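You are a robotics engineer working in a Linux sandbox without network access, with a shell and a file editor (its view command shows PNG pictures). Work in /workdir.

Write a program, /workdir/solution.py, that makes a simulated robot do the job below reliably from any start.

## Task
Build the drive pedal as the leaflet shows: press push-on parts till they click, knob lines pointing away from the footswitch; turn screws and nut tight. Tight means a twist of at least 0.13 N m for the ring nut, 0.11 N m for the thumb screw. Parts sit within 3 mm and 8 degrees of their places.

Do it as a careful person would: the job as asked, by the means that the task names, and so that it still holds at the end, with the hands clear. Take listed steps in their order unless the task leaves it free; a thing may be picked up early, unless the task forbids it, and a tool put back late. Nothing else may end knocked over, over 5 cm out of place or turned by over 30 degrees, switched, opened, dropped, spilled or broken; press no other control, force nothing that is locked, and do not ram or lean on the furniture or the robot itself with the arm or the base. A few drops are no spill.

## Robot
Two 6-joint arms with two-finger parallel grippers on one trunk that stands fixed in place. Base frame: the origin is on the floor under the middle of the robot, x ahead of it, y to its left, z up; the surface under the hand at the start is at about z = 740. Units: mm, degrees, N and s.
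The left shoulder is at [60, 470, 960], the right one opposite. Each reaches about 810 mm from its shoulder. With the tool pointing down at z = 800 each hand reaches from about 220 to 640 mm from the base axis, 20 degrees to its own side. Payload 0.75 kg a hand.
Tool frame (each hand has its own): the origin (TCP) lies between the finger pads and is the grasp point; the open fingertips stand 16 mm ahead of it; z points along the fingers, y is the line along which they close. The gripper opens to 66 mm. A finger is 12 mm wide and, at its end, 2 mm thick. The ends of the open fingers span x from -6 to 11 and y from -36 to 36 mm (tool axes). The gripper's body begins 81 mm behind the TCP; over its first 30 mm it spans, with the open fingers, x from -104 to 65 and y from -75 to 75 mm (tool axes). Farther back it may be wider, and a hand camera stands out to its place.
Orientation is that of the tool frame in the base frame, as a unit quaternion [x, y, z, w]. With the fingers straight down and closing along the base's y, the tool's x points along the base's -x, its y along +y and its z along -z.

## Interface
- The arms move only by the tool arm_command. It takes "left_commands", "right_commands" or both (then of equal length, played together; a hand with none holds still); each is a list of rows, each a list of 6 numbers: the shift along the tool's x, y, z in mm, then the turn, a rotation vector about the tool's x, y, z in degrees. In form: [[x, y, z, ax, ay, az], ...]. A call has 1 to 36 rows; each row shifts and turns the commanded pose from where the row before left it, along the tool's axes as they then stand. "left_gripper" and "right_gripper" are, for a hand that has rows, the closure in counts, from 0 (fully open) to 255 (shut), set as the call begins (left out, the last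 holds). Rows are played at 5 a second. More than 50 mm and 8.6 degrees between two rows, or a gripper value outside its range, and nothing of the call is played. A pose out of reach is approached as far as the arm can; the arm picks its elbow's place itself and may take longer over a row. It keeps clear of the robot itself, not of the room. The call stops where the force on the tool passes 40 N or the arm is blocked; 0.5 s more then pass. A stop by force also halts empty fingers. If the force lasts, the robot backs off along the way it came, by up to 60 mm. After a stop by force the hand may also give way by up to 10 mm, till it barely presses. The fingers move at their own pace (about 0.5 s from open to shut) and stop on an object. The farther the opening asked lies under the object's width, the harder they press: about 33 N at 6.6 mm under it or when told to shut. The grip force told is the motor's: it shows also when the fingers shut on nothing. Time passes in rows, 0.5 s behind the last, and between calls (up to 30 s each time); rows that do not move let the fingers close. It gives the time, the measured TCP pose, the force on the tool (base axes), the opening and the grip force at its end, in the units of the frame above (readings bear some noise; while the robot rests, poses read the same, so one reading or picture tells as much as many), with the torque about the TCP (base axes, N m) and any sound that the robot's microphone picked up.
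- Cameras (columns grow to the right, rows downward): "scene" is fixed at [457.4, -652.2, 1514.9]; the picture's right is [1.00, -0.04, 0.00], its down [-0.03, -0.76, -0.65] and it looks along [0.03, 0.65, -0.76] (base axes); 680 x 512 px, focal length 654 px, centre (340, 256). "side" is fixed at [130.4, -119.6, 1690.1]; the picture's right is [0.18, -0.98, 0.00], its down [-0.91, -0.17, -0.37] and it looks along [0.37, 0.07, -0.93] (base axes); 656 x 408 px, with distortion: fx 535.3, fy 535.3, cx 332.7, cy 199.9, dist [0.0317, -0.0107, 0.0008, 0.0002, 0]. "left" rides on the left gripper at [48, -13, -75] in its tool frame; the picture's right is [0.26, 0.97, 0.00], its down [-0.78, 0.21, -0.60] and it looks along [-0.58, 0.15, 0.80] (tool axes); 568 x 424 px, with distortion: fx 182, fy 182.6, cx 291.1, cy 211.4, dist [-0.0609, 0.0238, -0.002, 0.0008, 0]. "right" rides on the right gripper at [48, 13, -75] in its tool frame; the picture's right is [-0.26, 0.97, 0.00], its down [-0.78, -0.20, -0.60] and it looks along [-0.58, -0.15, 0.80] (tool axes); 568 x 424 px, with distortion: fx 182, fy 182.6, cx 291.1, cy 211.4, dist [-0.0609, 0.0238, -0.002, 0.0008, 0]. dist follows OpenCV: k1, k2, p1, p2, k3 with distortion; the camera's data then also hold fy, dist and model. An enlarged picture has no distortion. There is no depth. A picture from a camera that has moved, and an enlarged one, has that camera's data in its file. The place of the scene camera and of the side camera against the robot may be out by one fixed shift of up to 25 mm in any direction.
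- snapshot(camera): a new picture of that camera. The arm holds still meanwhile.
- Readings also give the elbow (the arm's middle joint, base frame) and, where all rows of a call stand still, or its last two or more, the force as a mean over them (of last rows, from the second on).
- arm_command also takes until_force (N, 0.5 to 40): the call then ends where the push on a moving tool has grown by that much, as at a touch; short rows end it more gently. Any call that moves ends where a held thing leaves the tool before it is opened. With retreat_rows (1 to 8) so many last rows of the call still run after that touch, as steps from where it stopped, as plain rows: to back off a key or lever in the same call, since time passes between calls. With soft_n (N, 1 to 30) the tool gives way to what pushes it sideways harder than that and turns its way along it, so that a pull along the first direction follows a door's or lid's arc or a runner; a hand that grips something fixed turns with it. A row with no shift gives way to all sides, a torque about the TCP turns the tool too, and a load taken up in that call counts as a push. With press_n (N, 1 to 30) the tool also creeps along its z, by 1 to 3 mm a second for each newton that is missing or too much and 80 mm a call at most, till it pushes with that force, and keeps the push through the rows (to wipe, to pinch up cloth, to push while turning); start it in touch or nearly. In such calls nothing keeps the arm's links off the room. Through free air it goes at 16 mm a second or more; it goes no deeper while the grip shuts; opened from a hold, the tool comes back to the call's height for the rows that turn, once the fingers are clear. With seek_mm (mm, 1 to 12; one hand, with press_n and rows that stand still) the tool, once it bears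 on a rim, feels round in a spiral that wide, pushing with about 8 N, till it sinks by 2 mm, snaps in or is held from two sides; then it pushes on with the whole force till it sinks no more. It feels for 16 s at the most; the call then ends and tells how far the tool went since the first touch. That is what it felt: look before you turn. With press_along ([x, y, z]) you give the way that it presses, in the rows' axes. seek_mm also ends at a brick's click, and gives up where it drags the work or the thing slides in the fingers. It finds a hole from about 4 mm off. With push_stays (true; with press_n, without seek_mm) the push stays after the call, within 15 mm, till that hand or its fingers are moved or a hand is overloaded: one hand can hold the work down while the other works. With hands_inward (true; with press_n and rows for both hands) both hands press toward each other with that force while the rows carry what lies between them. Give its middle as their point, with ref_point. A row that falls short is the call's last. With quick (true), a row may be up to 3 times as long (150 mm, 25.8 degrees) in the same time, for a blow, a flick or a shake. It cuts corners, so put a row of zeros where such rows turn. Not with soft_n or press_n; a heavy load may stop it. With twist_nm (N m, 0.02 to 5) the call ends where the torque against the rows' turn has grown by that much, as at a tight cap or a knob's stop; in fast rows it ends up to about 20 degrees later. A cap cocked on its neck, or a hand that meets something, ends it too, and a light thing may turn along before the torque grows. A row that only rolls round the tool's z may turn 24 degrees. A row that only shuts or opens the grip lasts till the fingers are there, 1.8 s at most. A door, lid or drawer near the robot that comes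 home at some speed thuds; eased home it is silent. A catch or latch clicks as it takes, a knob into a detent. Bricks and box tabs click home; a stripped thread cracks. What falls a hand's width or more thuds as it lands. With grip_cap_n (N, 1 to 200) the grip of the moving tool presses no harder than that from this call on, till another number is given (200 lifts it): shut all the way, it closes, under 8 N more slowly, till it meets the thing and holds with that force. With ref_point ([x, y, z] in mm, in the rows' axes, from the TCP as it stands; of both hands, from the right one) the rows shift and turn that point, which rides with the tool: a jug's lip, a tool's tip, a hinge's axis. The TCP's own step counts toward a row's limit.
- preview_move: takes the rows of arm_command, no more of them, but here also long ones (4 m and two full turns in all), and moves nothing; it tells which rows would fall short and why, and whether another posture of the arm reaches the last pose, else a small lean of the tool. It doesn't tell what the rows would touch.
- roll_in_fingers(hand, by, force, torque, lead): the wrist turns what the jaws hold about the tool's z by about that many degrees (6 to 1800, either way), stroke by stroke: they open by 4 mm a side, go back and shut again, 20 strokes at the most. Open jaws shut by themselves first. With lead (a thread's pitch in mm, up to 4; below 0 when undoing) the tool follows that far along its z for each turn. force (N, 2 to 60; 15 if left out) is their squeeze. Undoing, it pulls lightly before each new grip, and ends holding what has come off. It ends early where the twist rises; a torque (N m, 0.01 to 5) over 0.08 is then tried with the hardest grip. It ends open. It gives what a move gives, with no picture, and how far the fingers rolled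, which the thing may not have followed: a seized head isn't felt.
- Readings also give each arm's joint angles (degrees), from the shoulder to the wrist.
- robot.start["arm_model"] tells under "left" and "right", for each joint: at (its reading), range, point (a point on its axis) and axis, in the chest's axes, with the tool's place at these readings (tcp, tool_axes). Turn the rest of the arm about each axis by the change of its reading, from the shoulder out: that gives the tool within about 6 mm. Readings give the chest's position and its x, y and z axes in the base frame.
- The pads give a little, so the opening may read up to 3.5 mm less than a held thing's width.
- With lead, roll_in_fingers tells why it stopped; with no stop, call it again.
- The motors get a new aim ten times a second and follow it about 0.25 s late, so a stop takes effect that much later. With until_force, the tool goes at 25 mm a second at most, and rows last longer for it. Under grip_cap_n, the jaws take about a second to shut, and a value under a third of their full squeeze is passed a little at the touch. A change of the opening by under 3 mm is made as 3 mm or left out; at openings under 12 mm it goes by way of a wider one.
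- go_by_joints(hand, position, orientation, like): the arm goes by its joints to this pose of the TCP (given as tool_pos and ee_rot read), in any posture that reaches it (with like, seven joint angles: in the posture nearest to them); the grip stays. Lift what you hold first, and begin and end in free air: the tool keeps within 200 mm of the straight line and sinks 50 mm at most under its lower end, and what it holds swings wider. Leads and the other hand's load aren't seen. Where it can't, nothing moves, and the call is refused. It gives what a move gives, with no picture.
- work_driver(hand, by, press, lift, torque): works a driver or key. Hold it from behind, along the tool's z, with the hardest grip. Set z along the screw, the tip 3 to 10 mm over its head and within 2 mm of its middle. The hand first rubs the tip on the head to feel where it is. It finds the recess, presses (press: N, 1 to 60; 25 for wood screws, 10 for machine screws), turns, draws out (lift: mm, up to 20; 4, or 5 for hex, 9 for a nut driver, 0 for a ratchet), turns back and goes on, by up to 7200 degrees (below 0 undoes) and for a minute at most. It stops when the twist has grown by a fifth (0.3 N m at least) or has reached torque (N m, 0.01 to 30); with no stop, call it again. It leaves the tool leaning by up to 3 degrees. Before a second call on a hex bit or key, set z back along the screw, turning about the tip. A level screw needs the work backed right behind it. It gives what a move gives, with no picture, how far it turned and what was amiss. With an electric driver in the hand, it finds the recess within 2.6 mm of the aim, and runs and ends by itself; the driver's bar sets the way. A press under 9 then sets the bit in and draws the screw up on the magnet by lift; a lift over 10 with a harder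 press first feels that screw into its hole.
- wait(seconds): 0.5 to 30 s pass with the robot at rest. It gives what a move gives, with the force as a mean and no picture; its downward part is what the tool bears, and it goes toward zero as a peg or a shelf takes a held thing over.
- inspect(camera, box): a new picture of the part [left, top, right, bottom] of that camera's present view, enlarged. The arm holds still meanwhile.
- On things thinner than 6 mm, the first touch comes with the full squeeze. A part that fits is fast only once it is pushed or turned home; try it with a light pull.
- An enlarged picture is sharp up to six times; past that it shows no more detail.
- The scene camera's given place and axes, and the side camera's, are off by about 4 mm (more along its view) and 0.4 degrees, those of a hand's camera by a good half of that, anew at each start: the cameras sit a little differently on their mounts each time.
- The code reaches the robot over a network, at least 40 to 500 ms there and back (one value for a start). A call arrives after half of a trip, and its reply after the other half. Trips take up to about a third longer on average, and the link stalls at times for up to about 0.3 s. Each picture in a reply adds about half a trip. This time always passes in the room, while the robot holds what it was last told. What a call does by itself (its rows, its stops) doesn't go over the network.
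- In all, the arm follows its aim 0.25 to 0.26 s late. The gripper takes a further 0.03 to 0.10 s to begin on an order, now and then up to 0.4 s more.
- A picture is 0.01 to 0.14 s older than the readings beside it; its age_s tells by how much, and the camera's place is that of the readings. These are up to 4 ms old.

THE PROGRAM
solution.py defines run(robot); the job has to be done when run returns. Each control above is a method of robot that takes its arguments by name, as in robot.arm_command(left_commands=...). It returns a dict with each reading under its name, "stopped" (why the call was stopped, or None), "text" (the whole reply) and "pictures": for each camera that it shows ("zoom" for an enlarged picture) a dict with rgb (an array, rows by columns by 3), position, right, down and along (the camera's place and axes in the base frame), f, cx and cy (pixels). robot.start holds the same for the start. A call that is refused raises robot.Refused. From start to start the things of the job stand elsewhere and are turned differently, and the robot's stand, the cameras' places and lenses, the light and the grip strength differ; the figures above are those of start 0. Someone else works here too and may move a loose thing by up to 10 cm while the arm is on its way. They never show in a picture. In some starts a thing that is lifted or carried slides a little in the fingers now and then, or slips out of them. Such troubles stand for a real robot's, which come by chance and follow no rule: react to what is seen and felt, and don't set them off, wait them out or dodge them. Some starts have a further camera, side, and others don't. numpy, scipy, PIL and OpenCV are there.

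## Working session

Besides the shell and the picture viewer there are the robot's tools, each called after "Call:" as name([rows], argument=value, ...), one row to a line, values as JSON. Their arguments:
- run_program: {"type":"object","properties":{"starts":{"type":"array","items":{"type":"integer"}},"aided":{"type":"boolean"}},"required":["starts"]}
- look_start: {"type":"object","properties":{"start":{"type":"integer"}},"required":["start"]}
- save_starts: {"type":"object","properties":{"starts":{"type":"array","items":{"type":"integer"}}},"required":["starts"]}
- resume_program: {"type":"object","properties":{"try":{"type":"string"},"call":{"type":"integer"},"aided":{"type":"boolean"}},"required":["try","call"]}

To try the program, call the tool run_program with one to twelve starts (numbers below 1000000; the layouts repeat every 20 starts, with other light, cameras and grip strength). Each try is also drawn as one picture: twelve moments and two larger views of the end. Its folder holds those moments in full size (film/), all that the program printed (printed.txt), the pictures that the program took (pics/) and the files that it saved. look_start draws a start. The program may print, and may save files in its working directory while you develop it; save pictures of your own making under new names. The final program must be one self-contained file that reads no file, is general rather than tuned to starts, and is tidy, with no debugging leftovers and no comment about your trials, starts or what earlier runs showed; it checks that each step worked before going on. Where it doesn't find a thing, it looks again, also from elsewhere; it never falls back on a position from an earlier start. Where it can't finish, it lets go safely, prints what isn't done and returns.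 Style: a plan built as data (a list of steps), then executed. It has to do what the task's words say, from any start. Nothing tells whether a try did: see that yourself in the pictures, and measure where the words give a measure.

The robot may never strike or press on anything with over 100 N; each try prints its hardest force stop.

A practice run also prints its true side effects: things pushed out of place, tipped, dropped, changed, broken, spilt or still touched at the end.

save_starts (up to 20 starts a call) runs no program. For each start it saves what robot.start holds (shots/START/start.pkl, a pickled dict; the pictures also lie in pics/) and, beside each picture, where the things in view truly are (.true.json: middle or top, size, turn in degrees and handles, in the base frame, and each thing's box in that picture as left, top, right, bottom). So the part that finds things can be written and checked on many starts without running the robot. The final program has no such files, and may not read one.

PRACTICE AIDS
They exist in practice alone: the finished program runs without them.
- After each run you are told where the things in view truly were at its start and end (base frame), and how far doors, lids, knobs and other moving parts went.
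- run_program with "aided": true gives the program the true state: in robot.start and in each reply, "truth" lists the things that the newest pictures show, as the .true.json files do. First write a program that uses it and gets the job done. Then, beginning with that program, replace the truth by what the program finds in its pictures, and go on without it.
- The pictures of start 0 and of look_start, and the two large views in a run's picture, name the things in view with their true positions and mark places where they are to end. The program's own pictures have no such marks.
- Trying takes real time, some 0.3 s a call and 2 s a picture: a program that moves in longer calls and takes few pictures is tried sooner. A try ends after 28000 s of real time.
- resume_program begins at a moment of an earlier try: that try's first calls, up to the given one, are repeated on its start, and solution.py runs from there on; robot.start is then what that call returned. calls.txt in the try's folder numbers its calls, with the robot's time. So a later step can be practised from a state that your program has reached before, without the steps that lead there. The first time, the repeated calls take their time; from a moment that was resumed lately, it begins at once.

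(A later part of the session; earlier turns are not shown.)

```bash
cd /workdir && cat dev/models.py dev/arm.py
```

```text
from shape import *  # DEV


# ---------------------------------------------------------------- the kit and the hands

TABLE, MAT_TOP = 740.0, 749.0
RACK_HOLES = [(85, -70 - 38 * i, 12.1) for i in range(6)]
SCREW_HOLES = [(15, -203, 14), (15, -249, 14)]
PEGS = [(15, -90, 8), (15, -145, 8)]
POTS = [(26, 0), (47, -14.5), (47, 14.5)]


def mat_shape():
    s = Shape(3.0).block(-115, 115, -280, 280, -9, -0.4, 10)
    for sign in (-1, 1):
        s.block(sign * 106 - 5, sign * 106 + 5, -15, 15, 0, 4.5, 1, foot=False)
        s.block(sign * 45 - 4, sign * 45 + 4, 169, 203, 0, 8, 0.5, foot=False)
        for side in (-1, 1):
            s.block(sign * 70 - 10, sign * 70 + 10, side * 37 - 5, side * 37 + 5, 0, 5.6, 1, foot=False)
    s.block(72, 98, -275, -55, 0, 12, 2).block(2, 28, -264, -188, 0, 13.9, 2)
    for hole in RACK_HOLES:
        s.circle(*hole, 2.6)
    for hole in SCREW_HOLES:
        s.circle(*hole, 2.85)
    for x, y, z in PEGS:
        s.core(x, y, 8, 0, z).core(x, y, 5.5, 0, z + 4)
    return s


def plate_shape():
    s = Shape().block(-100, 100, -31, 31, 0, 6.8, 5, foot=False)
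    for x in (-90, 90):
        s.circle(x, 0, 6.85, 2.8)
    for x, y in [(-37, -19), (-37, 19), (2, -9), (2, 9), (68, -19), (68, 19), (72, 0)]:
        s.rod(x, y, 3.45, 7.2, 13, 0.5)
    for x, y in [(-37, 19), (72, 0)]:
        s.rod(x, y, 1.75, 13, 21, 0.7, foot=False)
    for x in (-77.3, -48.7):
        s.block(x - 0.75, x + 0.75, -16, 16, 7.1, 11.5)
    return s.block(-74, -52, -26.5, -25.05, 7.1, 20).block(-74, -52, 25.05, 26.5, 7.1, 12.8)


def board_shape():
    s = Shape().block(-61, 61, -25, 25, 0, 2, 2, foot=False)
    for x in (-26, -1):
        for y in (-18, 0, 18):
            s.rod(x, y, 5.52, 2.3, 6.9).circle(x, y, 7.1, 2.5)
    s.circle(57, 0, 2, 2.13).circle(-52, 19, 2, 2.13)
    s.rod(-49, 0, 9, 2.4, 25, 0.6).rod(-49, 0, 5.9, 25.1, 37.5, 0.5).rod(-49, 0, 4.4, 37.5, 48.8, 0.9, foot=False)
    for x, y in POTS:
        s.rod(x, y, 6.9, 2.4, 15.8, 0.5).rod(x, y, 2.96, 15.8, 40.8, 0.95, foot=False)
    return s


def shell_shape():
    s = Shape().block(-80.8, 80.8, -29, 29, 0, 33.8, 4)
    for sign in (-1, 1):
        s.block(sign * 90 - 9, sign * 90 + 9, -15, 15, 0, 2.5, 2, foot=False).circle(sign * 90, 0, 2.6, 3.25)
    s.circle(-34, 0, 33.9, 6.37).circle(-11, 0, 33.9, 4.2)
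    for x, y in POTS:
        s.circle(x + 15, y, 33.9, 3.6)
    return s


def battery_shape():
    s = Shape(1.2).block(-13, 13, -22, 24, 0, 17, 1)
    for x in (-13, 13):
        s.line((x, -10, 0), (x, -10, 17))
        for y in (-22, 24):
            s.line((x, y, 1), (x, y, 16))
    for z in (0, 17):
        s.line((-13, -10, z), (13, -10, z))
    return s.box(-10, 10, -24, -22, 5, 12)


def transistor_shape():
    return Shape(0.7).rod(0, 0, 5.05, 0, 0.8).rod(0, 0, 4.52, 0.8, 11.9, 1, foot=False).core(0, 0, 2.2, -4.6, 0)


def capacitor_shape():
    return Shape(0.7).rod(0, 0, 5.08, 1, 15, 1).circle(0, 0, 0, 4.1).core(0, 0, 4.1, 0, 1).core(0, 0, 2.2, -4.6, 0)


def lamp_shape():
    return Shape(0.7).rod(0, 0, 4.05, 0.1, 13.8, 0.45).rod(0, 0, 3.4, 13.8, 23, 1.5, foot=False).core(0, 0, 2.2, -4.6, 0)


def screw_shape():
    return Shape(0.7).rod(0, 0, 7.92, 0, 11.9, 0.6).core(0, 0, 2.5, -6.4, 0).core(0, 0, 1.5, -7.9, 0)


def washer_shape():
    return Shape(1.0).rod(0, 0, 11, 0.2, 2.7).circle(0, 0, 3, 6.4)


def nut_shape():
    return Shape(1.0).rod(0, 0, 9.5, 0, 8).circle(0, 0, 8, 6.25)


def knob_shape():
    return Shape(0.9).rod(0, 0, 8.9, 0.1, 17, 0.95)


def cap_shape():
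    return Shape(1.0).rod(0, 0, 10.95, 0, 9.3).core(0, 0, 5, 9.3, 11)


def finger_section(depth):
    """The x and y bounds of a finger, so far behind its tip; y counts from the tip's inner edge."""
    return -4.9 - 0.37 * depth, 5 + 0.197 * depth, -0.12 + 0.102 * depth, 1.4 + 0.448 * depth


def finger_corners(depth, side):
    x0, x1, y0, y1 = finger_section(depth)
    return np.array([(x, side * y, -depth) for x, y in ((x0, y0), (x1, y0), (x1, y1), (x0, y1))])


def finger_shape(side):
    tip, knee = finger_corners(0, side), finger_corners(53, side)
    s = Shape(0.7).hull(np.vstack([tip, knee])).line(tip[0], tip[1]).line(tip[2], tip[3])
    for k in range(4):
        s.line(tip[k], finger_corners(38, side)[k])
    return s.hull(np.vstack([knee, grid((-30, 25), (5.6 * side, 32 * side), (-62, -97))]))


def palm_shape():
    s = Shape().box(-45, 40, -75, 75, -130, -96).box(-108, -45, -36, 36, -150, -96).box(40, 62, -45, 45, -130, -96)
    return s.box(-60, 50, -50, 50, -215, -130)


def room_shape():
    """The table, the robot's own trunk, and the table's far corners, where other things lie."""
    s = Shape().box(130, 950, -660, 540, TABLE - 40, TABLE).box(-100, 197, -700, 700, TABLE, 848)
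    return s.box(490, 950, 295, 540, TABLE, 815).box(490, 950, -660, -485, TABLE, 815)


def leaflet_shape():
    s, up = Shape(5.0), unit((149, 0, 258))
    for rise in (0, 96, 184, 270, 299):
        s.line(rise * up - 208 * EY, rise * up + 208 * EY)
    for y in (-212, -101.5, 0, 101.5, 212):
        s.line(8 * up + y * EY, 270 * up + y * EY)
    return s.hull([corner + y * EY for corner in (0 * up, 299 * up, 180 * EX) for y in (-212, 212)])
from world import *  # DEV
import devlog  # DEV


# ---------------------------------------------------------------- the arms

SHOULDERS = {'left': np.array([60.0, 470, 960]), 'right': np.array([60.0, -470, 960])}
UPPER_ARM, FOREARM, WRIST_TO_TOOL = np.array([59.55, 0, 300]), 300.0, 199.7
TIP = frame((3.4, 0, 15))
LOWEST, HIGHEST = np.array([-165, -95, 24, -165, 16, -166.0]), np.array([165, 66, 165, 165, 120, 166.0])
SAG = np.array([0, 0.0029, 0.0015, 0.0027, 0.0027, 0])
STICKING = np.array([0.12, 0.45, 0.28, 0.08, 0.08, 0.08])
STIFFNESS = np.array([43, 265, 227, 78, 37, 10.4]) * 1000 * DEG
PACE = np.array([1.6, 1.6, 1.4, 0.9, 1, 0.7])
SLACK = np.array([0.2, 0.05])
FULL_OPENING = 66.0


class Trouble(Exception):
    """A step did not go as it should."""


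def chain(shoulder, q):
    """A point and the axis of each joint, and the pose of the fingertips."""
    upper = rz(q[0]) @ ry(q[1])
    fore = upper @ ry(q[2] - 90)
    twisted = fore @ rx(q[3])
    tool = twisted @ ry(q[4]) @ rx(q[5]) @ ry(90)
    elbow = shoulder + upper @ UPPER_ARM
    wrist = elbow + FOREARM * fore[:, 0]
    points = np.array([shoulder, shoulder, elbow, wrist, wrist, wrist])
    axes = np.array([EZ, upper[:, 1], upper[:, 1], fore[:, 0], twisted[:, 1], tool[:, 2]])
    return points, axes, frame(wrist + WRIST_TO_TOOL * tool[:, 2], tool) @ TIP


def jacobian(points, axes, pivot):
    return np.vstack([np.cross(axes, pivot - points).T * DEG, axes.T])


def postures(shoulder, poses):
    """The joint angles for fingertip poses; not a number where they are too far."""
    tools = np.asarray(poses) @ inverse(TIP)
    wrist = tools[..., :3, 3] - WRIST_TO_TOOL * tools[..., :3, 2] - shoulder
    waist, out, up = np.arctan2(wrist[..., 1], wrist[..., 0]), np.hypot(wrist[..., 0], wrist[..., 1]), wrist[..., 2]
    span, upper, crook = np.hypot(out, up), norm(UPPER_ARM), math.atan2(UPPER_ARM[0], UPPER_ARM[2])
    with np.errstate(invalid='ignore'):
        lift = np.arctan2(out, up) - np.arccos((upper ** 2 + span ** 2 - FOREARM ** 2) / (2 * upper * span)) - crook
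        elbow = np.pi - np.arccos((upper ** 2 + FOREARM ** 2 - span ** 2) / (2 * upper * FOREARM)) + crook
    pitch = lift + elbow - np.pi / 2
    ahead = np.stack([np.cos(waist) * np.cos(pitch), np.sin(waist) * np.cos(pitch), -np.sin(pitch)], -1)
    aside = np.stack([-np.sin(waist), np.cos(waist), 0 * waist], -1)
    w = np.stack([ahead, aside, np.cross(ahead, aside)], -2) @ tools[..., :3, :3] @ ry(-90)
    return np.stack([waist, lift, elbow, np.arctan2(w[..., 1, 0], -w[..., 2, 0]), np.arccos(w[..., 0, 0].clip(-1, 1)),
                     np.arctan2(w[..., 0, 1], w[..., 0, 2])], -1) / DEG


def leeway(q):
    """How many degrees these postures keep from the nearest limit."""
    return np.nan_to_num(np.minimum(q - LOWEST, HIGHEST - q).min(-1), nan=-90)


def between(start, end, share):
    return nudged(start, difference(end, start) * share)


def eased(length, stride):
    """The shares of a way for rows that start and end gently."""
    count = int(math.ceil(1.4 * length / stride + 0.01))
    even = np.arange(1, count + 1) / count
    return even - 0.7 * np.sin(2 * np.pi * even) / (2 * np.pi)


class Joints(Body):
    """The fingertips' pose by the motors' readings; its six numbers are the joints' zero errors."""

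    def __init__(self, world, side):
        super().__init__(world, side + ' arm', None, np.eye(4), [1.5])
        self.shoulder, self.reading, self.zero = SHOULDERS[side], np.zeros(6), np.zeros(6)

    def slopes(self, pivot):
        slopes = np.zeros((6, len(self.world.cover)))
        slopes[:, self.index] = jacobian(self.points, self.axes, pivot)
        return slopes

    def correct(self, step):
        self.zero = self.zero + step
        self.points, self.axes, self.local = chain(self.shoulder, self.reading + self.zero)


class Arm:
    """One arm with its gripper and camera. Its joints are soft and stick, so it steers them by their readings."""

    def __init__(self, robot, world, side):
        self.robot, self.world, self.side, self.shoulder = robot, world, side, SHOULDERS[side]
        self.signs = np.array([1, 1, 1, 1, 1, 1] if side == 'right' else [-1, 1, 1, -1, 1, -1])
        self.joints = Joints(world, side)
        self.hand = Body(world, side + ' hand', self.joints, np.eye(4), SLACK, palm_shape())
        self.fingers = [Body(world, side + ' finger', self.hand, np.eye(4), [0], finger_shape(k)) for k in (-1, 1)]
        self.gap, self.aim, self.trim, self.held = -1.0, None, np.zeros((3, 6)), None
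        self.astray, self.pressing, self.move, self.played = True, False, None, 0.0
        self.read(robot.start)
        self.lens = robot.start['pictures'][side]
        self.camera = Body(world, side + ' camera', self.hand, inverse(self.hand.pose) @ camera_pose(self.lens), [2.5, 0.25])

    @property
    def q(self):
        return self.joints.reading

    @property
    def pose(self):
        return self.hand.pose

    def read(self, reply):
        """Takes the joint angles from a reply, sharpened by the tool's pose in it."""
        q = np.delete(reply[self.side + '_joint angles'], 2) * self.signs
        told = frame(reply[self.side + '_tool_pos'], Rotation.from_quat(reply[self.side + '_ee_rot']).as_matrix()) @ TIP
        points, axes, pose = chain(self.shoulder, q)
        slopes = jacobian(points, axes, pose[:3, 3])
        q = q + np.linalg.solve(slopes.T @ slopes + 2.5 * np.eye(6), slopes.T @ difference(told, pose))
        self.world.fade(self.hand, math.exp(-norm(q - self.q) / 40), SLACK)
        self.joints.reading, self.force = q, norm(reply[self.side + '_wrist_force'])
        self.twist = np.dot(reply[self.side + '_moment'], pose[:3, 2])
        self.joints.correct(np.zeros(6))
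        if abs(reply[self.side + '_finger_gap'] - self.gap) > 0.25:
            self.gap = reply[self.side + '_finger_gap']
            for finger, k in zip(self.fingers, (-1, 1)):
                finger.attach(self.hand, frame((0, k * self.gap / 2, 0)), [0.03, 0.15, 0.03, 0.05, 0.05, 0.05])

    def postures(self, poses):
        """The readings at which the fingertips truly have these poses."""
        return postures(self.shoulder, np.asarray(poses) @ inverse(self.hand.local)) - self.joints.zero

    def pose_at(self, q):
        return chain(self.shoulder, q + self.joints.zero)[2] @ self.hand.local

    def aim_for(self, q, ways=np.zeros(6, int), force=np.zeros(3)):
        """The aim that brings the joints to q from these sides, against their weight, friction and a force."""
        points, axes, pose = chain(self.shoulder, q)
        weight = np.cross(points[5] + 95 * axes[5] - points, -EZ)
        load = (axes * np.cross(pose[:3, 3] - points, force)).sum(1) / STIFFNESS - SAG * (axes * weight).sum(1)
        friction = STICKING + [0, 0.55 * abs(load[1]), 0, 0, 0, 0]
        return q + load + friction * ways + self.trim[ways, np.arange(6)]

    def aims_along(self, path, force=np.zeros(3)):
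        """The aims that lead through the postures and then leave the joints free of strain."""
        steps = np.diff([self.q, *path], axis=0)
        ways = np.where(np.abs(steps) > 0.002, np.sign(steps), 0).astype(int)
        aims = [self.aim_for(q, way, force) for q, way in zip([self.q, *path], [ways[0], *ways])]
        return aims + [aims[-1]] * 2, ways[-1]

    def rows(self, aims):
        """The rows of arm_command that lead through the aims."""
        rows, last = [], chain(self.shoulder, self.aim)[2] @ inverse(TIP)
        for aim in aims:
            start, end = last, chain(self.shoulder, aim)[2] @ inverse(TIP)
            step = difference(end, start)
            count = int(max(norm(step[:3]) / 49, norm(step[3:]) / 8.4)) + 1
            self.played += norm(step[:3]) + 2 * norm(step[3:])
            for k in range(1, count + 1):
                pose = between(start, end, k / count)
                row, last = inverse(last) @ pose, pose
                rows.append([float(value) for value in (*row[:3, 3], *turn_vector(row[:3, :3]))])
        self.aim, self.pressing = aims[-1], False
        return rows

    def play(self, aims, opening=None, **options):
        play({self: aims}, {self: opening}, **options)

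    def anchor(self, q):
        """Goes by the joints to a posture, after which the aim is known again."""
        aim = self.aim_for(q)
        tool = chain(self.shoulder, aim)[2] @ inverse(TIP)
        self.world.hear(self.robot.go_by_joints(
            hand=self.side, position=tool[:3, 3].tolist(), orientation=Rotation.from_matrix(tool[:3, :3]).as_quat().tolist(),
            like=np.insert(aim * self.signs, 2, 0).tolist()))
        self.aim, self.astray, self.played = aim, False, 0.0

    def refresh(self, limit=330.0):
        """Rows add up small errors in the aim; after so many mm of them, sets it anew."""
        if self.played > limit:
            with contextlib.suppress(self.robot.Refused):
                self.anchor(self.q)

    def regain(self):
        """After a stop, lifts the hand clear and makes its aim known again."""
        self.play(self.aims_along(self.straight(shifted(self.pose, 35 * EZ), 8))[0])
        self.anchor(self.q)

    def follow(self, path, opening=None, learn=True):
        aims, ways = self.aims_along(path)
        self.play([self.aim_for(self.q)] * (opening is not None) + aims + [self.aim_for(path[-1])], opening)
        if np.abs(path[-1] - self.q).max() > 4:
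            self.astray = True
            say('lag', path[-1], self.q, path[0], len(path))  # DEV
            raise Trouble('the arm did not get to its place')
        if learn:
            miss = np.clip(path[-1] - self.q, -0.4, 0.4) * np.abs(ways)
            self.trim[ways, np.arange(6)] = np.clip(self.trim[ways, np.arange(6)] + 0.3 * miss, -0.45, 0.45)
            self.trim[0] = (self.trim[1] + self.trim[-1]) / 2

    def straight(self, goal, stride=15.0, start=None):
        """The postures along the straight way of the fingertips."""
        start = self.pose if start is None else start
        step = difference(goal, start)
        path = self.postures([between(start, goal, share) for share in eased(max(norm(step[:3]), 3 * norm(step[3:])), stride)])
        if not leeway(path).min() > -6:
            raise Trouble('the way is out of reach')
        return list(path)

    def settle(self, goal, within=0.3, pivot=None, tries=4):
        """Corrects with as few joints as will do, till the pivot (or the fingertips) is within so many mm."""
        trim = self.trim.copy()
        self.refresh()
        for _ in range(tries):
            error = difference(goal, self.pose)
            point = self.pose[:3, 3] if pivot is None else apply(self.pose, pivot)
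            error[:3] += np.cross(error[3:] * DEG, point - self.pose[:3, 3])
            scale = np.array([1, 1, 0.6, 0.25, 0.25, 0.25])
            print('   settle', error.round(2)) if self.world.verbose > 1 else None  # DEV
            if norm(error * scale) < within:
                return True
            slopes = jacobian(self.joints.points, self.joints.axes, point) * scale[:, None]
            best = (np.inf, None)
            for used in itertools.product((0, 1), repeat=6):
                part = slopes * used
                step = np.linalg.solve(part.T @ part + 1e-3 * np.eye(6), part.T @ (error * scale))
                cost = norm(error * scale - part @ step) ** 2 + np.dot(used, [0.06, 0.1, 0.06, 0.01, 0.01, 0.005])
                best = min(best, (cost, tuple(step)))
            self.follow([self.q + best[1]])
        self.trim = (self.trim + trim) / 2
        return False

    def go(self, goal, stride=15.0, within=None, opening=None, pivot=None):
        if within:
            self.refresh()
        self.follow(self.straight(goal, stride), opening)
        if within:
            self.settle(goal, within, pivot)

    def press(self, goal, force, step):
        """Sinks by a step towards the goal and leans on what is in the way; gives the height that is left."""
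        target = shifted(goal, max(self.pose[2, 3] - goal[2, 3] - step, 0) * EZ)
        before, end = self.postures([shifted(target, EZ), target])
        ways = np.where(np.abs(end - before) > 0.01, np.sign(end - before), 0).astype(int)
        first, last = self.aim if self.pressing else self.aim_for(self.q, ways), self.aim_for(end, ways, -force * EZ)
        self.play(list(np.linspace(first, last, int(np.abs((last - first) * PACE).max() / 0.5) + 3)) + [last] * 2)
        self.pressing = True
        return self.pose[2, 3] - goal[2, 3]

    def relax(self):
        """Takes the strain off the joints where they are."""
        end = self.aim_for(self.q)
        self.play(list(np.linspace(self.aim, end, int(np.abs((end - self.aim) * PACE).max() / 2) + 3)[1:]))

    def grip(self, opening, **options):
        """Sets the fingers and gives the gap that they come to."""
        self.play([self.aim] * 3, opening, **options)
        return self.gap

    def look(self, point, radius):
        """An enlarged picture of the surroundings of a point."""
        lens, local = self.lens, apply(inverse(self.camera.pose), point)
        matrix = np.array([[lens['f'], 0, lens['cx']], [0, lens.get('fy', lens['f']), lens['cy']], [0, 0, 1]])
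        middle = cv2.projectPoints(local[None], np.zeros(3), np.zeros(3), matrix, np.array(lens.get('dist', np.zeros(5))))[0]
        size = np.array(lens['rgb'].shape[1::-1])
        half = size / 2 * np.clip(2 * radius * lens['f'] / max(local[2], 20) / size[1], 1 / 6, 0.9)
        middle = np.clip(middle.ravel(), half + 1, size - half - 1)
        reply = self.robot.inspect(camera=self.side, box=np.r_[middle - half, middle + half].tolist())
        return View(reply['pictures']['zoom'], self.camera)


def play(aims, openings={}, **options):
    """Plays aims on one arm or both together."""
    rows = {arm: arm.rows(aims[arm]) for arm in aims}
    count, any_arm = max(map(len, rows.values())), next(iter(aims))
    for first in range(0, count, 36):
        orders = dict(options)
        for arm in rows:
            orders[arm.side + '_commands'] = (rows[arm] + [[0.0] * 6] * (count - len(rows[arm])))[first:first + 36]
            if openings.get(arm) is not None:
                orders[arm.side + '_gripper'] = int(np.clip(round(255 * (1 - openings[arm] / FULL_OPENING)), 0, 255))
        reply = any_arm.world.hear(any_arm.robot.arm_command(**orders))
        [devlog.trace(arm) for arm in rows]  # DEV
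        if reply['stopped'] or 'out of reach' in reply['text']:
            for arm in rows:
                arm.aim, arm.astray = arm.aim_for(arm.q), True
            raise Trouble(f"the arm was stopped ({reply['stopped'] or 'out of reach'})")
```

```bash
cd /workdir && cat dev/find.py dev/devlog.py
```

```text
from motion import *  # DEV


# ---------------------------------------------------------------- telling the parts in a picture

def resting(tilts, step=15):
    """Orientations of a round part, by the tilts of its axis."""
    return [rz(way) @ ry(tilt) for tilt in tilts for way in range(0, 360, step if tilt % 180 else 360)]


def headings(step, *tilts):
    return [rz(way) @ tilt for tilt in (np.eye(3), *tilts) for way in range(0, 360, step)]


# Tests on the logarithms of red and of blue against green, and on the brightness against the whole picture.
COLOURS = {
    'blue': lambda red, blue, light: (blue > 0.26) & (blue - red > 0.48),
    'red': lambda red, blue, light: red > 0.75,
    'orange': lambda red, blue, light: (red > 0.25) & (red < 1.2),
    'yellow': lambda red, blue, light: blue < -0.9,
    'brass': lambda red, blue, light: (blue < -0.45) & (blue > -1.1) & (red < 0.4),
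    'black': lambda red, blue, light: (light < 0.55) & (abs(blue) < 0.4) & (abs(red) < 0.45),
    'grey': lambda red, blue, light: (light > 0.5) & (abs(blue) < 0.3) & (abs(red) < 0.25),
    'white': lambda red, blue, light: (light > 1.0) & (abs(blue) < 0.3) & (abs(red) < 0.25),
    'any': lambda red, blue, light: light > 0}


class Kind:
    """A sort of part: its shape, its colour, its ways to lie, its seats on the mat and what marks its foot."""

    def __init__(self, name, shape, colour, share, rests, count=1, seats=(), wires=False, hole=0.0, band=False):
        self.name, self.shape, self.colour, self.share = name, shape, COLOURS[colour], share
        self.rests, self.count, self.seats, self.wires, self.hole = np.array(rests), count, seats, wires, hole
        self.round, self.skin = not len(shape.blocks), shape.skin(shape.reach / 5) - shape.middle
        self.ends = np.array([shape.low, shape.high]) * (EZ if self.round else 1)
        self.weight, self.marked = 0.8 if colour == 'grey' else 1.0, wires or hole > 0 or band


SLIM, STOUT = resting((90, 65, 115)), resting((0, 90)) + resting((35, 62), 30)
KINDS = {kind.name: kind for kind in (
    Kind('plate', plate_shape(), 'any', 0, [rz(way) for way in range(-24, 25, 4)], 0),
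    Kind('shell', shell_shape(), 'orange', 0.5, headings(5)),
    Kind('board', board_shape(), 'any', 0, headings(8, rx(14), rx(-14), ry(8), ry(-8))),
    Kind('battery', battery_shape(), 'blue', 0.25, headings(10, rx(13), rx(-13), ry(16), ry(-16), ry(36), ry(-36), ry(90)), band=True),
    Kind('transistor', transistor_shape(), 'grey', 0.55, SLIM, 3, RACK_HOLES, wires=True),
    Kind('lamp', lamp_shape(), 'red', 0.45, SLIM, 1, RACK_HOLES, wires=True),
    Kind('yellow capacitor', capacitor_shape(), 'yellow', 0.15, SLIM, 1, RACK_HOLES, wires=True),
    Kind('blue capacitor', capacitor_shape(), 'blue', 0.15, SLIM, 1, RACK_HOLES, wires=True),
    Kind('screw', screw_shape(), 'brass', 0.45, SLIM + resting((180,)), 2, SCREW_HOLES, wires=True),
    Kind('washer', washer_shape(), 'white', 0.45, resting((0,)) + resting((25, 50), 30), 1, PEGS),
    Kind('nut', nut_shape(), 'grey', 0.35, STOUT, 1, PEGS),
    Kind('cap', cap_shape(), 'black', 0.45, STOUT, hole=4.3),
    Kind('knob', knob_shape(), 'white', 0.5, STOUT, 3, hole=3.4))}
SMALL = [kind for kind in KINDS.values() if kind.shape.reach < 40]
DISC = np.array([(r * math.cos(2.4 * k), r * math.sin(2.4 * k)) for k, r in enumerate(np.sqrt((np.arange(300) + 0.5) / 300))])


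def coloured(view, kind, rgb):
    """Which of these values from the view have the kind's colour."""
    red, green, blue = np.moveaxis(rgb + 4.0, -1, 0)
    return kind.colour(np.log(red / green), np.log(blue / green), (red + green + blue) / 3 / view.brightness)


def colour_share(view, kind, pixels):
    return coloured(view, kind, view.rgb.reshape(-1, 3)[view.lookup(pixels)]).mean()


def colour_patches(view, kind, point):
    """The place, if any, at about the height of the point, that is most filled with the kind's colour."""
    shares = cv2.GaussianBlur(coloured(view, kind, view.rgb).astype(np.float32), (0, 0), 8 * view.scale(point))
    _, most, _, pixel = cv2.minMaxLoc(shares)
    return [view.on_level(pixel, point[2])] if kind.share and most > 0.45 else []


def has_colour(view, kind, points):
    """Whether the inside of this outline has the kind's colour."""
    corners = cv2.convexHull(view.project(points).astype(np.float32))[:, 0]
    middle = (corners.min(0) + corners.max(0)) / 2
    inside = middle + (corners - middle)[:, None] * np.sqrt(np.linspace(0.03, 0.88, 10))[:, None]
    return colour_share(view, kind, inside.reshape(-1, 2)) >= kind.share


def guesses(view, kind, point, radius, count=3):
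    """The poses of a kind, about at the point, whose outlines best lie on edges."""
    shape, scale, ray = kind.shape, view.scale(point), unit(point - view.eye)
    middles = point + np.outer((-(kind.rests[:, 2] @ kind.skin.T).min(1) - 5) / min(ray[2], -0.3), ray)
    sketches = np.array([shape.sketch(k) for k in (-ray @ kind.rests @ VIEWPOINTS.T).argmax(1)])
    turned = kind.rests.transpose(0, 2, 1)
    pixels, normals = view.normals((sketches[:, 0] - shape.middle) @ turned + middles[:, None], sketches[:, 1] @ turned)
    stride = max(0.4 * math.sqrt(shape.reach), 1.5 / scale)
    steps = np.arange(-int(radius / stride), int(radius / stride) + 1) * stride * scale
    shifts = grid(steps, steps).astype(np.float32)
    shifts = shifts[np.linalg.norm(shifts, axis=1) <= radius * scale]
    scores = np.array([view.edge_scores(own.astype(np.float32) + shifts[:, None], across, 0.55 * stride * scale).mean(1)
                       for own, across in zip(pixels, normals)])
    found = []
    for k in np.argsort(-scores.max(1)):
        middle = view.on_level(view.project(middles[k]) + shifts[scores[k].argmax()], middles[k, 2])
        pose = frame(middle - kind.rests[k] @ shape.middle, kind.rests[k])
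        if all(np.abs(apply(pose, kind.ends) - apply(other, kind.ends)).max() > 0.3 * shape.reach for other in found):
            found.append(pose)
        if len(found) == count or scores[k].max() < 0.42:
            break
    return found


def level_at(world, x, y):
    """The height of what is known to lie under that place, the small parts left out."""
    return max(TABLE, *[body.pose[2, 3] + body.shape.top_at(*apply(inverse(body.pose), (x, y, body.pose[2, 3]))[:2])
                        for body in world.solids() if body.shape.reach > 40 and body.pose[2, 2] > 0.9])


def ground_at(world, view, pixel, height):
    """Where something so high above its support is, if it is seen at that pixel."""
    for z in np.arange(TABLE + 66, TABLE - 3, -3):
        level = level_at(world, *view.on_level(pixel, z + height)[:2])
        if level > z - 1.5:
            return view.on_level(pixel, (level if level < z + 4 else z) + height)


class Scene:
    """A view, set against what is known: which of its edges are explained, and what the others may be."""

    def __init__(self, world, view):
        self.world, self.view, self.veils = world, view, world.veils(view)
        self.known = np.zeros((view.height, view.width), np.uint8)
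        for body in world.solids(world.room):
            self.explain(body)

    def explain(self, body):
        view = self.view
        points = view.outline(body.shape, body.pose, self.world.veils(view, body), 4000)[0]
        pixels = view.project(points).astype(np.int32)
        for (u, v), point in zip(pixels, points):
            cv2.circle(self.known, (int(u), int(v)), int((0.6 + 0.35 * body.shape.spacing) * view.scale(point)), 1, -1)
        if len(pixels) > 2 and body.shape.reach < 40:
            cv2.fillConvexPoly(self.known, cv2.convexHull(pixels), 1)

    def spots(self, scale):
        """The places where the picture has corners that nothing known explains."""
        thin, angle = self.view.ridges()
        strange = (thin & (self.known == 0)).astype(np.float32)
        size, c, s = [cv2.GaussianBlur(strange * part, (0, 0), 5 * scale)
                      for part in (1, np.cos(2 * DEG * angle, dtype=np.float32), np.sin(2 * DEG * angle, dtype=np.float32))]
        corners = (size - np.hypot(c, s)) * scale * 2 * np.pi * 25
        rows, columns = np.nonzero((corners > 6) & (corners == cv2.dilate(corners, np.ones((int(12 * scale) | 1,) * 2))))
        spots = [ground_at(self.world, self.view, (columns[k], rows[k]), 5) for k in np.argsort(-corners[rows, columns])]
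        return [spot for spot in spots if 230 < spot[0] < 800 and -520 < spot[1] < 340 and self.view.open_to(spot[None], self.veils)[0]]

    def merit(self, kind, pose):
        """How much of the unexplained picture a part at this pose accounts for, in all directions."""
        view, shape = self.view, kind.shape
        whole = len(shape.outline(apply(inverse(pose), view.eye))[0])
        points, tangents = view.outline(shape, pose, self.veils, whole)
        if len(points) < 0.6 * whole or not has_colour(view, kind, points):
            return 0.0
        pixels, normals = view.normals(points, tangents)
        own = self.known.ravel()[view.lookup(pixels)] == 0
        if own.sum() < 0.45 * whole:
            return 0.0
        pixels, normals = pixels[own], normals[own]
        matched = match(np.zeros(len(pixels)), *view.edges_near(pixels, normals, 4), 1.0)[2]
        ways = (normals @ np.array([along(angle)[:2] for angle in range(0, 180, 15)]).T) ** 6
        weakest = (matched @ ways / (ways.sum(0) + 1)).min()
        return (0.5 * matched.mean() + 0.5 * weakest - 0.25) * (own.sum() * shape.spacing / 80) ** 0.4

    def hypotheses(self, kind, point, radius):
        """Likely poses of a kind near the point, each with its weight: in the seats on the mat, and loose."""
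        view, shape = self.view, kind.shape
        middle, scale = view.project(point), view.scale(point)
        least = 0.4 * kind.share * min(1.0, (shape.high - shape.low).min() / 2 / (radius + 4)) ** 2
        if colour_share(view, kind, middle + DISC * (radius + 4) * scale) < least:
            return
        for seat in kind.seats:
            pose = self.world.mat.pose @ frame(seat)
            if norm(view.project(apply(pose, shape.middle)) - middle) < (radius + 6) * scale:
                yield pose, 1.3
        for pose in guesses(view, kind, point, radius):
            height = -(pose[2, :3] @ kind.skin.T).min()
            place = ground_at(self.world, view, view.project(apply(pose, shape.middle)), height)
            weight = (0.6 if place[2] - height > MAT_TOP + 3 else 1.0) * (0.6 if kind.seats is PEGS else 1.0)
            pose = shifted(pose, place - apply(pose, shape.middle))
            yield pose, weight
            if kind.name == 'shell':
                yield flipped(shape, pose), weight

    def recognise(self, kinds, point, radius):
        """The part near the point that best explains the picture: its merit, kind and pose. None if there is none."""
        best = None
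        for kind in kinds:
            shape, size = kind.shape, math.sqrt(kind.shape.reach)
            cover = np.diag(np.square([0.35 * size, 0.35 * size, 2, 22 / size, 22 / size, 22 / size]))
            for pose, weight in self.hypotheses(kind, point, radius + 0.6 * shape.reach * (shape.reach > 20)):
                pivot = apply(pose, shape.middle)
                pose = nudged(pose, fit_outlines(self.view, [(shape, pose, pivot, self.veils)], cover)[0], pivot)
                merit = self.merit(kind, pose)
                if merit > 0 and kind.marked:
                    marks = [foot_marks(self.view, self.veils, kind, end) for end in (pose, flipped(shape, pose))]
                    pose = flipped(shape, pose) if marks[1] > marks[0] and weight <= 1 else pose
                    merit += 0.15 * max(marks) * kind.wires
                merit *= weight * kind.weight
                if merit > (best[0] if best else 0.08):
                    best = merit, kind, pose
        return best


def flipped(shape, pose):
    """The pose of a part with its body end for end."""
    if len(shape.blocks):
        return pose @ frame((*(shape.blocks[0, :2] + shape.blocks[0, 3:5]), 0), rz(180))
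    return pose @ frame((0, 0, shape.rods[shape.rods[:, 2] > 3, 4].max() if shape.low[2] < 0 else shape.rods[0, 4]), rx(180))


def foot_marks(view, veils, kind, pose):
    """From -1 to 1, how clearly the picture shows the foot's wires, hole or copper band where this pose has them."""
    shape, facing = kind.shape, angle_between(pose[:3, 2], pose[:3, 3] - view.eye)
    if not kind.round:
        points = apply(pose, grid(range(-9, 10, 3), (-19, -16, -13), [17.1]))
        points = points[view.open_to(points, veils)]
        return 1 - 2 * colour_share(view, kind, view.project(points)) if len(points) > 5 else 0.0
    if kind.wires:
        points = apply(pose, np.outer(np.linspace(-1.2, -4.4, 13), EZ))
        points = points[view.open_to(points, [*veils, (Shape().core(0, 0, shape.high[0], 0, 11), inverse(pose), 0.3)])]
        if len(points) < 5:
            return 0.0
        aside = np.outer(np.linspace(-3.2, 3.2, 33), unit(np.cross(pose[:3, 2], pose[:3, 3] - view.eye)))
        profile = view.sample(view.project(points[:, None] + aside), 0.7).mean(0)
        strength = math.sqrt(((2 * profile[3:-3] - profile[6:] - profile[:-6]) ** 2).mean()) / 5
    else:
        spokes = np.array([along(angle) for angle in range(0, 360, 12)])
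        if facing > 68 or view.open_to(apply(pose, kind.hole * spokes - 0.5 * EZ), veils).mean() < 0.6:
            return 0.0
        light = view.sample(view.project(apply(pose, spokes[:, None] * (kind.hole + np.linspace(-1.4, 1.4, 9))[:, None])), 1.0)
        strength = np.percentile((light[:, 2:] - light[:, :-2]).mean(2).max(1), 30) / 3
    return float(np.clip(math.log(max(strength, 0.01)), -1, 1))


def knob_line(view, pose):
    """The angle of the dark line on a knob's top, about its axis; None where it does not show."""
    angles = np.arange(360)
    spokes = np.array([along(angle) for angle in angles])[:, None] * np.linspace(2.5, 7, 10)[:, None]
    light = view.sample(view.project(apply(pose, spokes + 17 * EZ)), 1.0).mean(2)
    dark = (np.median(light) - light.mean(1)).clip(0)
    near = np.abs(wrap(angles - dark.argmax())) < 35
    if dark.max() < 0.25 * np.median(light) or dark[~near].max() > 0.6 * dark.max():
        return None
    return dark.argmax() + np.average(wrap(angles - dark.argmax())[near], weights=(dark[near] - 0.3 * dark.max()).clip(0))
"""Development only: annotated pictures, a log file, and saved states for resume_program."""
import os, pickle, sys, time, cv2, numpy as np
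np.set_printoptions(suppress=True, precision=2, linewidth=200, legacy='1.25')
STATE = dict(calls=0, n=0, clock=0.0, t0=time.time())
def say(*a):
    with open('log.txt', 'a') as f:
        print(f"[c{STATE['calls']} t{STATE['clock']:.0f} r{time.time()-STATE['t0']:.0f} u{time.process_time():.0f}]", *[f'{x:.2f}' if isinstance(x, float) else x for x in a], file=f)
def note(world, view, text=''):
    im = np.ascontiguousarray(view.rgb[..., ::-1])
    for b in world.solids():
        if len(b.shape.points):
            for u in view.project(view.outline(b.shape, b.pose, world.veils(view, b), 1500)[0]):
                cv2.circle(im, (int(round(u[0])), int(round(u[1]))), 0, (0, 255, 255), -1)
    STATE['n'] += 1
    cv2.putText(im, f"{STATE['n']} {text}"[:70], (4, 16), 0, .45, (0, 255, 255), 1)
    cv2.imwrite(f"v{STATE['n']:04d}.jpg", im, [1, 88])
    say(f"v{STATE['n']}", view.camera.name[0], text)
class Counted:
    def __init__(self, robot): self.robot = robot; self.start = robot.start; self.Refused = robot.Refused
    def __getattr__(self, name):
        f = getattr(self.robot, name)
        def call(**kw):
            STATE['calls'] += 1
            if time.time() - STATE['t0'] > STATE.get('limit', 1e9): raise SystemExit('dev time limit')
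            r = f(**kw)
            STATE['clock'] = r.get('clock', STATE['clock'])
            if r.get('truth'): STATE['truth'] = r['truth']
            if r.get('stopped') or r.get('heard'): say('  !', name, r.get('stopped'), r.get('heard'))
            new = {k for k in r if 'times' not in k and 'allow a turn' not in k and 'mean force' not in k} - STATE.setdefault('keys', set())
            if new and STATE['keys']: say('  new keys', {k: str(r[k])[:80] for k in new})
            STATE['keys'] |= new; STATE['reply'] = r
            if 'right_wrist_force' in r: STATE['moved'] = r
            return r
        return call
def _registry(ns):
    reg = {'kind:' + k: v for k, v in ns['KINDS'].items()}
    reg.update({'shape:' + k: v.shape for k, v in ns['KINDS'].items()})
    return reg
def save(world, name, ns):
    reg = {id(v): k for k, v in _registry(ns).items()}; reg[id(world.arms[0].robot)] = 'robot'
    with open(f'{name}.state', 'wb') as f:
        p = pickle.Pickler(f); p.persistent_id = lambda o: reg.get(id(o)); p.dump((world, dict(calls=STATE['calls'], clock=STATE['clock'])))
    say('SAVED', name, 'call', STATE['calls'])
def load(path, robot, ns):
    reg = _registry(ns); reg['robot'] = robot
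    with open(path, 'rb') as f:
        p = pickle.Unpickler(f); p.persistent_load = reg.__getitem__; world, st = p.load()
    STATE.update(st, t0=time.time()); world.clicked = False
    _shapes(world, ns)
    return world
def force(arm):
    """The force reading, and the one that the model expects."""
    import arm as A
    p, ax, T = A.chain(arm.shoulder, arm.q)
    J = A.jacobian(p, ax, (T @ A.inverse(A.TIP))[:3, 3]); J[:3] /= A.DEG
    wr = np.linalg.solve(J.T, A.STIFFNESS * (arm.aim - arm.aim_for(arm.q)))
    r = STATE['moved']
    return f"F {np.round(r[arm.side + '_wrist_force']).astype(int)} model {np.round(-wr[:3]).astype(int)}"

def keep(world, view, others):
    """Saves the world and a view just before a fit, to be replayed offline by again()."""
    if STATE.get('offline'): return
    import find
    reg = {id(v): k for k, v in _registry(vars(find)).items()}; reg[id(world.arms[0].robot)] = 'robot'
    reg.update({id(a.lens['rgb']): 'lens' for a in world.arms}); reg[id(view.rgb)] = 'rgb'; reg[id(view.cache)] = 'cache'
    for b in world.bodies:
        if b.shape is not None and id(b.shape) not in reg: reg[id(b.shape)] = 'none'
    with open(f"k{STATE['n'] + 1:04d}.pkl", 'wb') as f:
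        pickle.dump(cv2.imencode('.png', view.rgb)[1], f)
        p = pickle.Pickler(f); p.persistent_id = lambda o: reg.get(id(o)); p.dump((world, view, others))
def again(path, ns):
    STATE['offline'] = True
    with open(path, 'rb') as f:
        reg = _registry(ns); reg.update(robot=None, lens=np.zeros((424, 568, 3), np.uint8), rgb=cv2.imdecode(pickle.load(f), 1), cache={}, none=None)
        p = pickle.Unpickler(f); p.persistent_load = reg.__getitem__; world, view, others = p.load()
    _shapes(world, ns)
    pose = view.pose; view = ns['View'](dict(rgb=view.rgb, f=view.focal[0], fy=view.focal[1], cx=view.centre[0] + .5, cy=view.centre[1] + .5), view.camera); view.pose = pose
    return world, view, others
_SHAPES = {}
def _shapes(world, ns):
    def get(name, *a): return _SHAPES.get((name, a)) or _SHAPES.setdefault((name, a), ns[name + '_shape'](*a))
    world.mat.shape, world.plate.shape, world.leaflet.shape, world.room.shape = get('mat'), get('plate'), get('leaflet'), get('room')
    for a in world.arms:
        a.hand.shape = get('palm')
        for f, k in zip(a.fingers, (-1, 1)): f.shape = get('finger', k)
def trouble():
    STATE['troubles'] = STATE.get('troubles', 0) + 1
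    if STATE['troubles'] >= STATE.get('patience', 99): raise SystemExit('dev: too many troubles')

def trace(arm):
    r = STATE.get('moved')
    if r is None: return
    with open('trace.txt', 'a') as f:
        print(STATE['calls'], arm.side[0], 'p', arm.pose[:3, 3].round(1), 'aim-q', (arm.aim - arm.q).round(2), 'gap', arm.gap, 'F', np.round(r[arm.side + '_wrist_force']).astype(int), 'tw %.2f' % arm.twist, 'q', arm.q.round(1), file=f)
```

```bash
cd /workdir && cat dev/mat.py && sed -n 1,75p dev/shape.py
```

```text
from grasp import *  # DEV
import devlog  # DEV


# ---------------------------------------------------------------- bringing the work mat within reach, and back

PULLING_GRIPS = {'right': grips((-70, -39.5, 3), 'x', 20, range(-25, 26, 5), (0.7,))
                 + grips((-108.5, 0, 2.6), 'y', 30, range(-15, 16, 5), (0.7,), cost=2)}
PUSHING_GRIPS = {'left': grips((-45, 178, 4), 'x', 8, range(-35, 36, 5), (1,)) + grips((-45, 186, 4), 'y', 34, range(-35, 36, 5), (1,)),
                 'right': grips((15, -226, 8), 'x', 26, range(-25, 26, 5), (1,)) + grips((85, -245, 7), 'x', 26, range(-25, 26, 5), (1,))}


def near_place(world):
    """Where the right hand reaches all of the pedal, on the line along which the mat follows its handle without turning."""
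    places = [world.home @ frame(length * along(-143)) for length in range(0, 300, 5)]
    return min(places, key=lambda place: abs(norm(place[:2, 3] - SHOULDERS['right'][:2]) - 435))


def work_place(world):
    """Where the palm has room beside the trunk to turn the near screw."""
    return frame((450, max(near_place(world)[1, 3], -190), MAT_TOP), world.home[:3, :3])


def in_the_way(part, goal):
    """Whether a part is not wholly on the mat, and lies where the mat is to pass."""
    mat, skin = part.world.mat, apply(part.pose, skin_of(part.shape, 3))
    half, here, there = mat.shape.high[:2], mat.pose[:2, 3], goal[:2, 3]
    if skin[:, 2].min() > MAT_TOP - 2.5 and (np.abs(apply(inverse(mat.pose), part.middle)[:2]) < half - 5).all():
        return False
    passed = np.abs(skin[:, :2] - np.linspace(here, there, 20)[:, None]) < half + np.linspace(0, 35, 20)[:, None, None]
    return bool(passed[1:].all(2).any())


def clear_the_way(world, goal):
    left = []
    for _ in range(16):
        for kind in missing(world, KINDS.values()):
            search(world, kind)
        blocking = [part for part in world.parts if part.known and part not in left and in_the_way(part, goal)]
        if not blocking:
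            return
        part = pin_down(blocking[0])
        if in_the_way(part, goal) and not park(part, goal):
            left.append(part)
    raise Trouble('the way of the mat is not clear')


def drag(ends):
    """Draws what the hands grip over the table. Each force is raised till it slides, and then follows its hand's lag."""
    starts = {arm: arm.pose for arm in ends}
    states = {arm: (3.0 / len(ends), arm.pose[:3, 3], arm.pose[:3, 3]) for arm in ends}
    whole = np.mean([(end - starts[arm])[:3, 3] * (1, 1, 0) for arm, end in ends.items()], axis=0)
    for _ in range(40):
        lacks, aims = {arm: (end - arm.pose)[:3, 3] * (1, 1, 0) for arm, end in ends.items()}, {}
        most = max(lack @ unit(whole) for lack in lacks.values())
        if most < 3:
            return
        for arm, end in ends.items():
            (force, goal, last), here, ahead = states[arm], arm.pose[:3, 3], lacks[arm] @ unit(whole)
            way, moved = unit(lacks[arm] + 12 * unit(whole)), norm((here - last)[:2])
            say('drag', arm.side, lacks[arm], here[2] - end[2, 3], force, devlog.force(arm))  # DEV
            waiting = most - ahead > 8 or ahead < 2
            force = max(force + np.clip(0.4 * (goal - here) @ way, -2, 2) + min(0.3 + 0.2 * ahead, 1.5) * (moved < 1.5 and not waiting), 0)
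            if force > 20:
                raise Trouble('the mat does not slide')
            step = max(min(0.7 * most, 4 * moved + 0.5, 36) - (most - ahead), 0)
            states[arm] = force, here + step * way, here
            rotation = between(end, starts[arm], np.clip(2 * (ahead - step) / norm(whole), 0, 1))[:3, :3]
            before, after = arm.postures([frame((*(here + reach * way)[:2], end[2, 3]), rotation) for reach in (step - 1, step)])
            # Outwards, the allowance for the joints' friction would press the mat onto the table.
            aim = arm.aim_for(after, np.sign(after - before).astype(int) * (whole @ (arm.shoulder - here) > 0), force * way)
            aims[arm] = [arm.aim + (aim - arm.aim) * share for share in eased(np.clip(most, 10, 36), 10)] + [aim]
        play(aims)
    raise Trouble('the mat does not slide')


def tow(world, goal, handles):
    """Grips blocks on the mat and slides it to the goal by them."""
    mat, moves = world.mat, []
    for arm in world.arms:
        retire(arm)
        if arm.side in handles:
            moves.append(plan_move(*[Station(arm, mat, [pose], options=handles[arm.side]) for pose in (mat.pose, goal)]))
    if any(move is NO_MOVE for move in moves):
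        raise Trouble('the mat cannot be gripped')
    gripped = {}
    try:
        for move in moves:
            arm, opening = move.arm, move.grip.width + 2 * move.first_play
            travel(arm, shifted(mat.pose @ move.grip.pose, HOVER * EZ), opening)
            register(world, arm.look(apply(mat.pose, move.grip.pose[:3, 3]), 45))
            reach_for(arm, mat.pose @ move.grip.pose, opening, mat)
            gripped[arm] = arm.pose, opening
            if abs(arm.grip(0) - move.grip.width + 1) > 3:
                raise Trouble('the fingers did not get the mat')
        mat.misses = 9
        drag({arm: goal @ inverse(mat.pose) @ arm.pose for arm in gripped})
    finally:
        for arm, (start, _) in gripped.items():
            mat.local = shifted(mat.local, (arm.pose - start)[:3, 3] * (1, 1, 0) / len(gripped))
            arm.relax()
        for arm, (_, opening) in gripped.items():
            let_go(arm, opening)
    measure_mat(world)
    say('mat', difference(mat.pose, goal))  # DEV


def move_mat(world, place, handles, limits):
    """Tows the mat to a place, and again while it is farther off than the limit for that try."""
    goal = place(world)
    for limit in limits:
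        error = difference(world.mat.pose, goal)
        if norm(error[:2]) + 2 * abs(error[5]) < limit:
            return
        clear_the_way(world, goal)
        tow(world, goal, handles)


def home_place(world):
    return world.home
from geom import *  # DEV


# ---------------------------------------------------------------- shapes

VIEWPOINTS = sphere(400)


class Shape:
    """A rigid thing as the edges that a camera sees of it and the solids that it is made of."""

    def __init__(self, spacing=2.0):
        self.spacing = spacing
        self.points, self.tangents = np.zeros((0, 3)), np.zeros((0, 3))
        self.mantles = np.zeros((0, 5))
        self.rods, self.blocks, self.hulls = np.zeros((0, 5)), np.zeros((0, 6)), []
        self.low, self.high = np.full(3, np.inf), np.full(3, -np.inf)
        self.sketches = {}
        self.tags, self.mtags, self.tag = [], [], ''  # DEV

    def include(self, corners):
        self.low, self.high = np.min([self.low, *corners], 0), np.max([self.high, *corners], 0)
        self.middle, self.reach = (self.low + self.high) / 2, norm(self.high - self.low) / 2
        return self

    def edge(self, points, tangents):
        self.points = np.vstack([self.points, points])
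        self.tangents = np.vstack([self.tangents, np.broadcast_to(tangents, points.shape)])
        self.tags += [self.tag] * len(points)  # DEV
        return self

    def line(self, a, b):
        a, b = np.array(a, float), np.array(b, float)
        self.tag = f'line {a.round(1).tolist()} {b.round(1).tolist()}'  # DEV
        count = max(2, int(norm(b - a) / self.spacing))
        return self.edge(a + np.outer((np.arange(count) + 0.5) / count, b - a), unit(b - a))

    def circle(self, x, y, z, radius):
        self.tag = f'circle {x},{y},{z},{radius}'  # DEV
        angles = np.linspace(0, 2 * np.pi, int(np.clip(radius * 9 / self.spacing, 14, 64)), endpoint=False)
        c, s = np.cos(angles), np.sin(angles)
        return self.edge(np.c_[x + radius * c, y + radius * s, z + 0 * c], np.c_[-s, c, 0 * c])

    def core(self, x, y, radius, low, high):
        """An upright cylinder that shows no edges."""
        self.rods = np.vstack([self.rods, [x, y, radius, low, high]])
        return self.include([(x - radius, y - radius, low), (x + radius, y + radius, high)])

    def rod(self, x, y, radius, low, high, bevel=0.0, foot=True, top=True):
        """An upright cylinder with a bevelled top."""
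        count = max(2, int((high - low - bevel) / (0.7 * self.spacing)))
        levels = low + (np.arange(count) + 0.5) / count * (high - low - bevel)
        self.mantles = np.vstack([self.mantles] + [[x, y, z, radius, side] for z in levels for side in (1, -1)])
        self.mtags += [f'mantle {x},{y},{low}-{high},{radius}'] * (2 * count)  # DEV
        self.core(x, y, radius, low, high - bevel)
        if foot:
            self.circle(x, y, low, radius)
        if top:
            self.circle(x, y, high - bevel, radius)
        if top and bevel:
            self.circle(x, y, high, radius - bevel).core(x, y, radius - bevel, low, high)
        return self

    def box(self, x0, x1, y0, y1, low, high):
        """A box that shows no edges."""
        self.blocks = np.vstack([self.blocks, [x0, y0, low, x1, y1, high]])
        return self.include([(x0, y0, low), (x1, y1, high)])

    def block(self, x0, x1, y0, y1, low, high, corner=0.0, foot=True):
        """A box whose upright edges are rounded."""
        for z in (low, high) if foot else (high,):
            for y in (y0, y1) if x1 - x0 > 3 else ():
                self.line((x0 + corner, y, z), (x1 - corner, y, z))
            for x in (x0, x1) if y1 - y0 > 3 else ():
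                self.line((x, y0 + corner, z), (x, y1 - corner, z))
```

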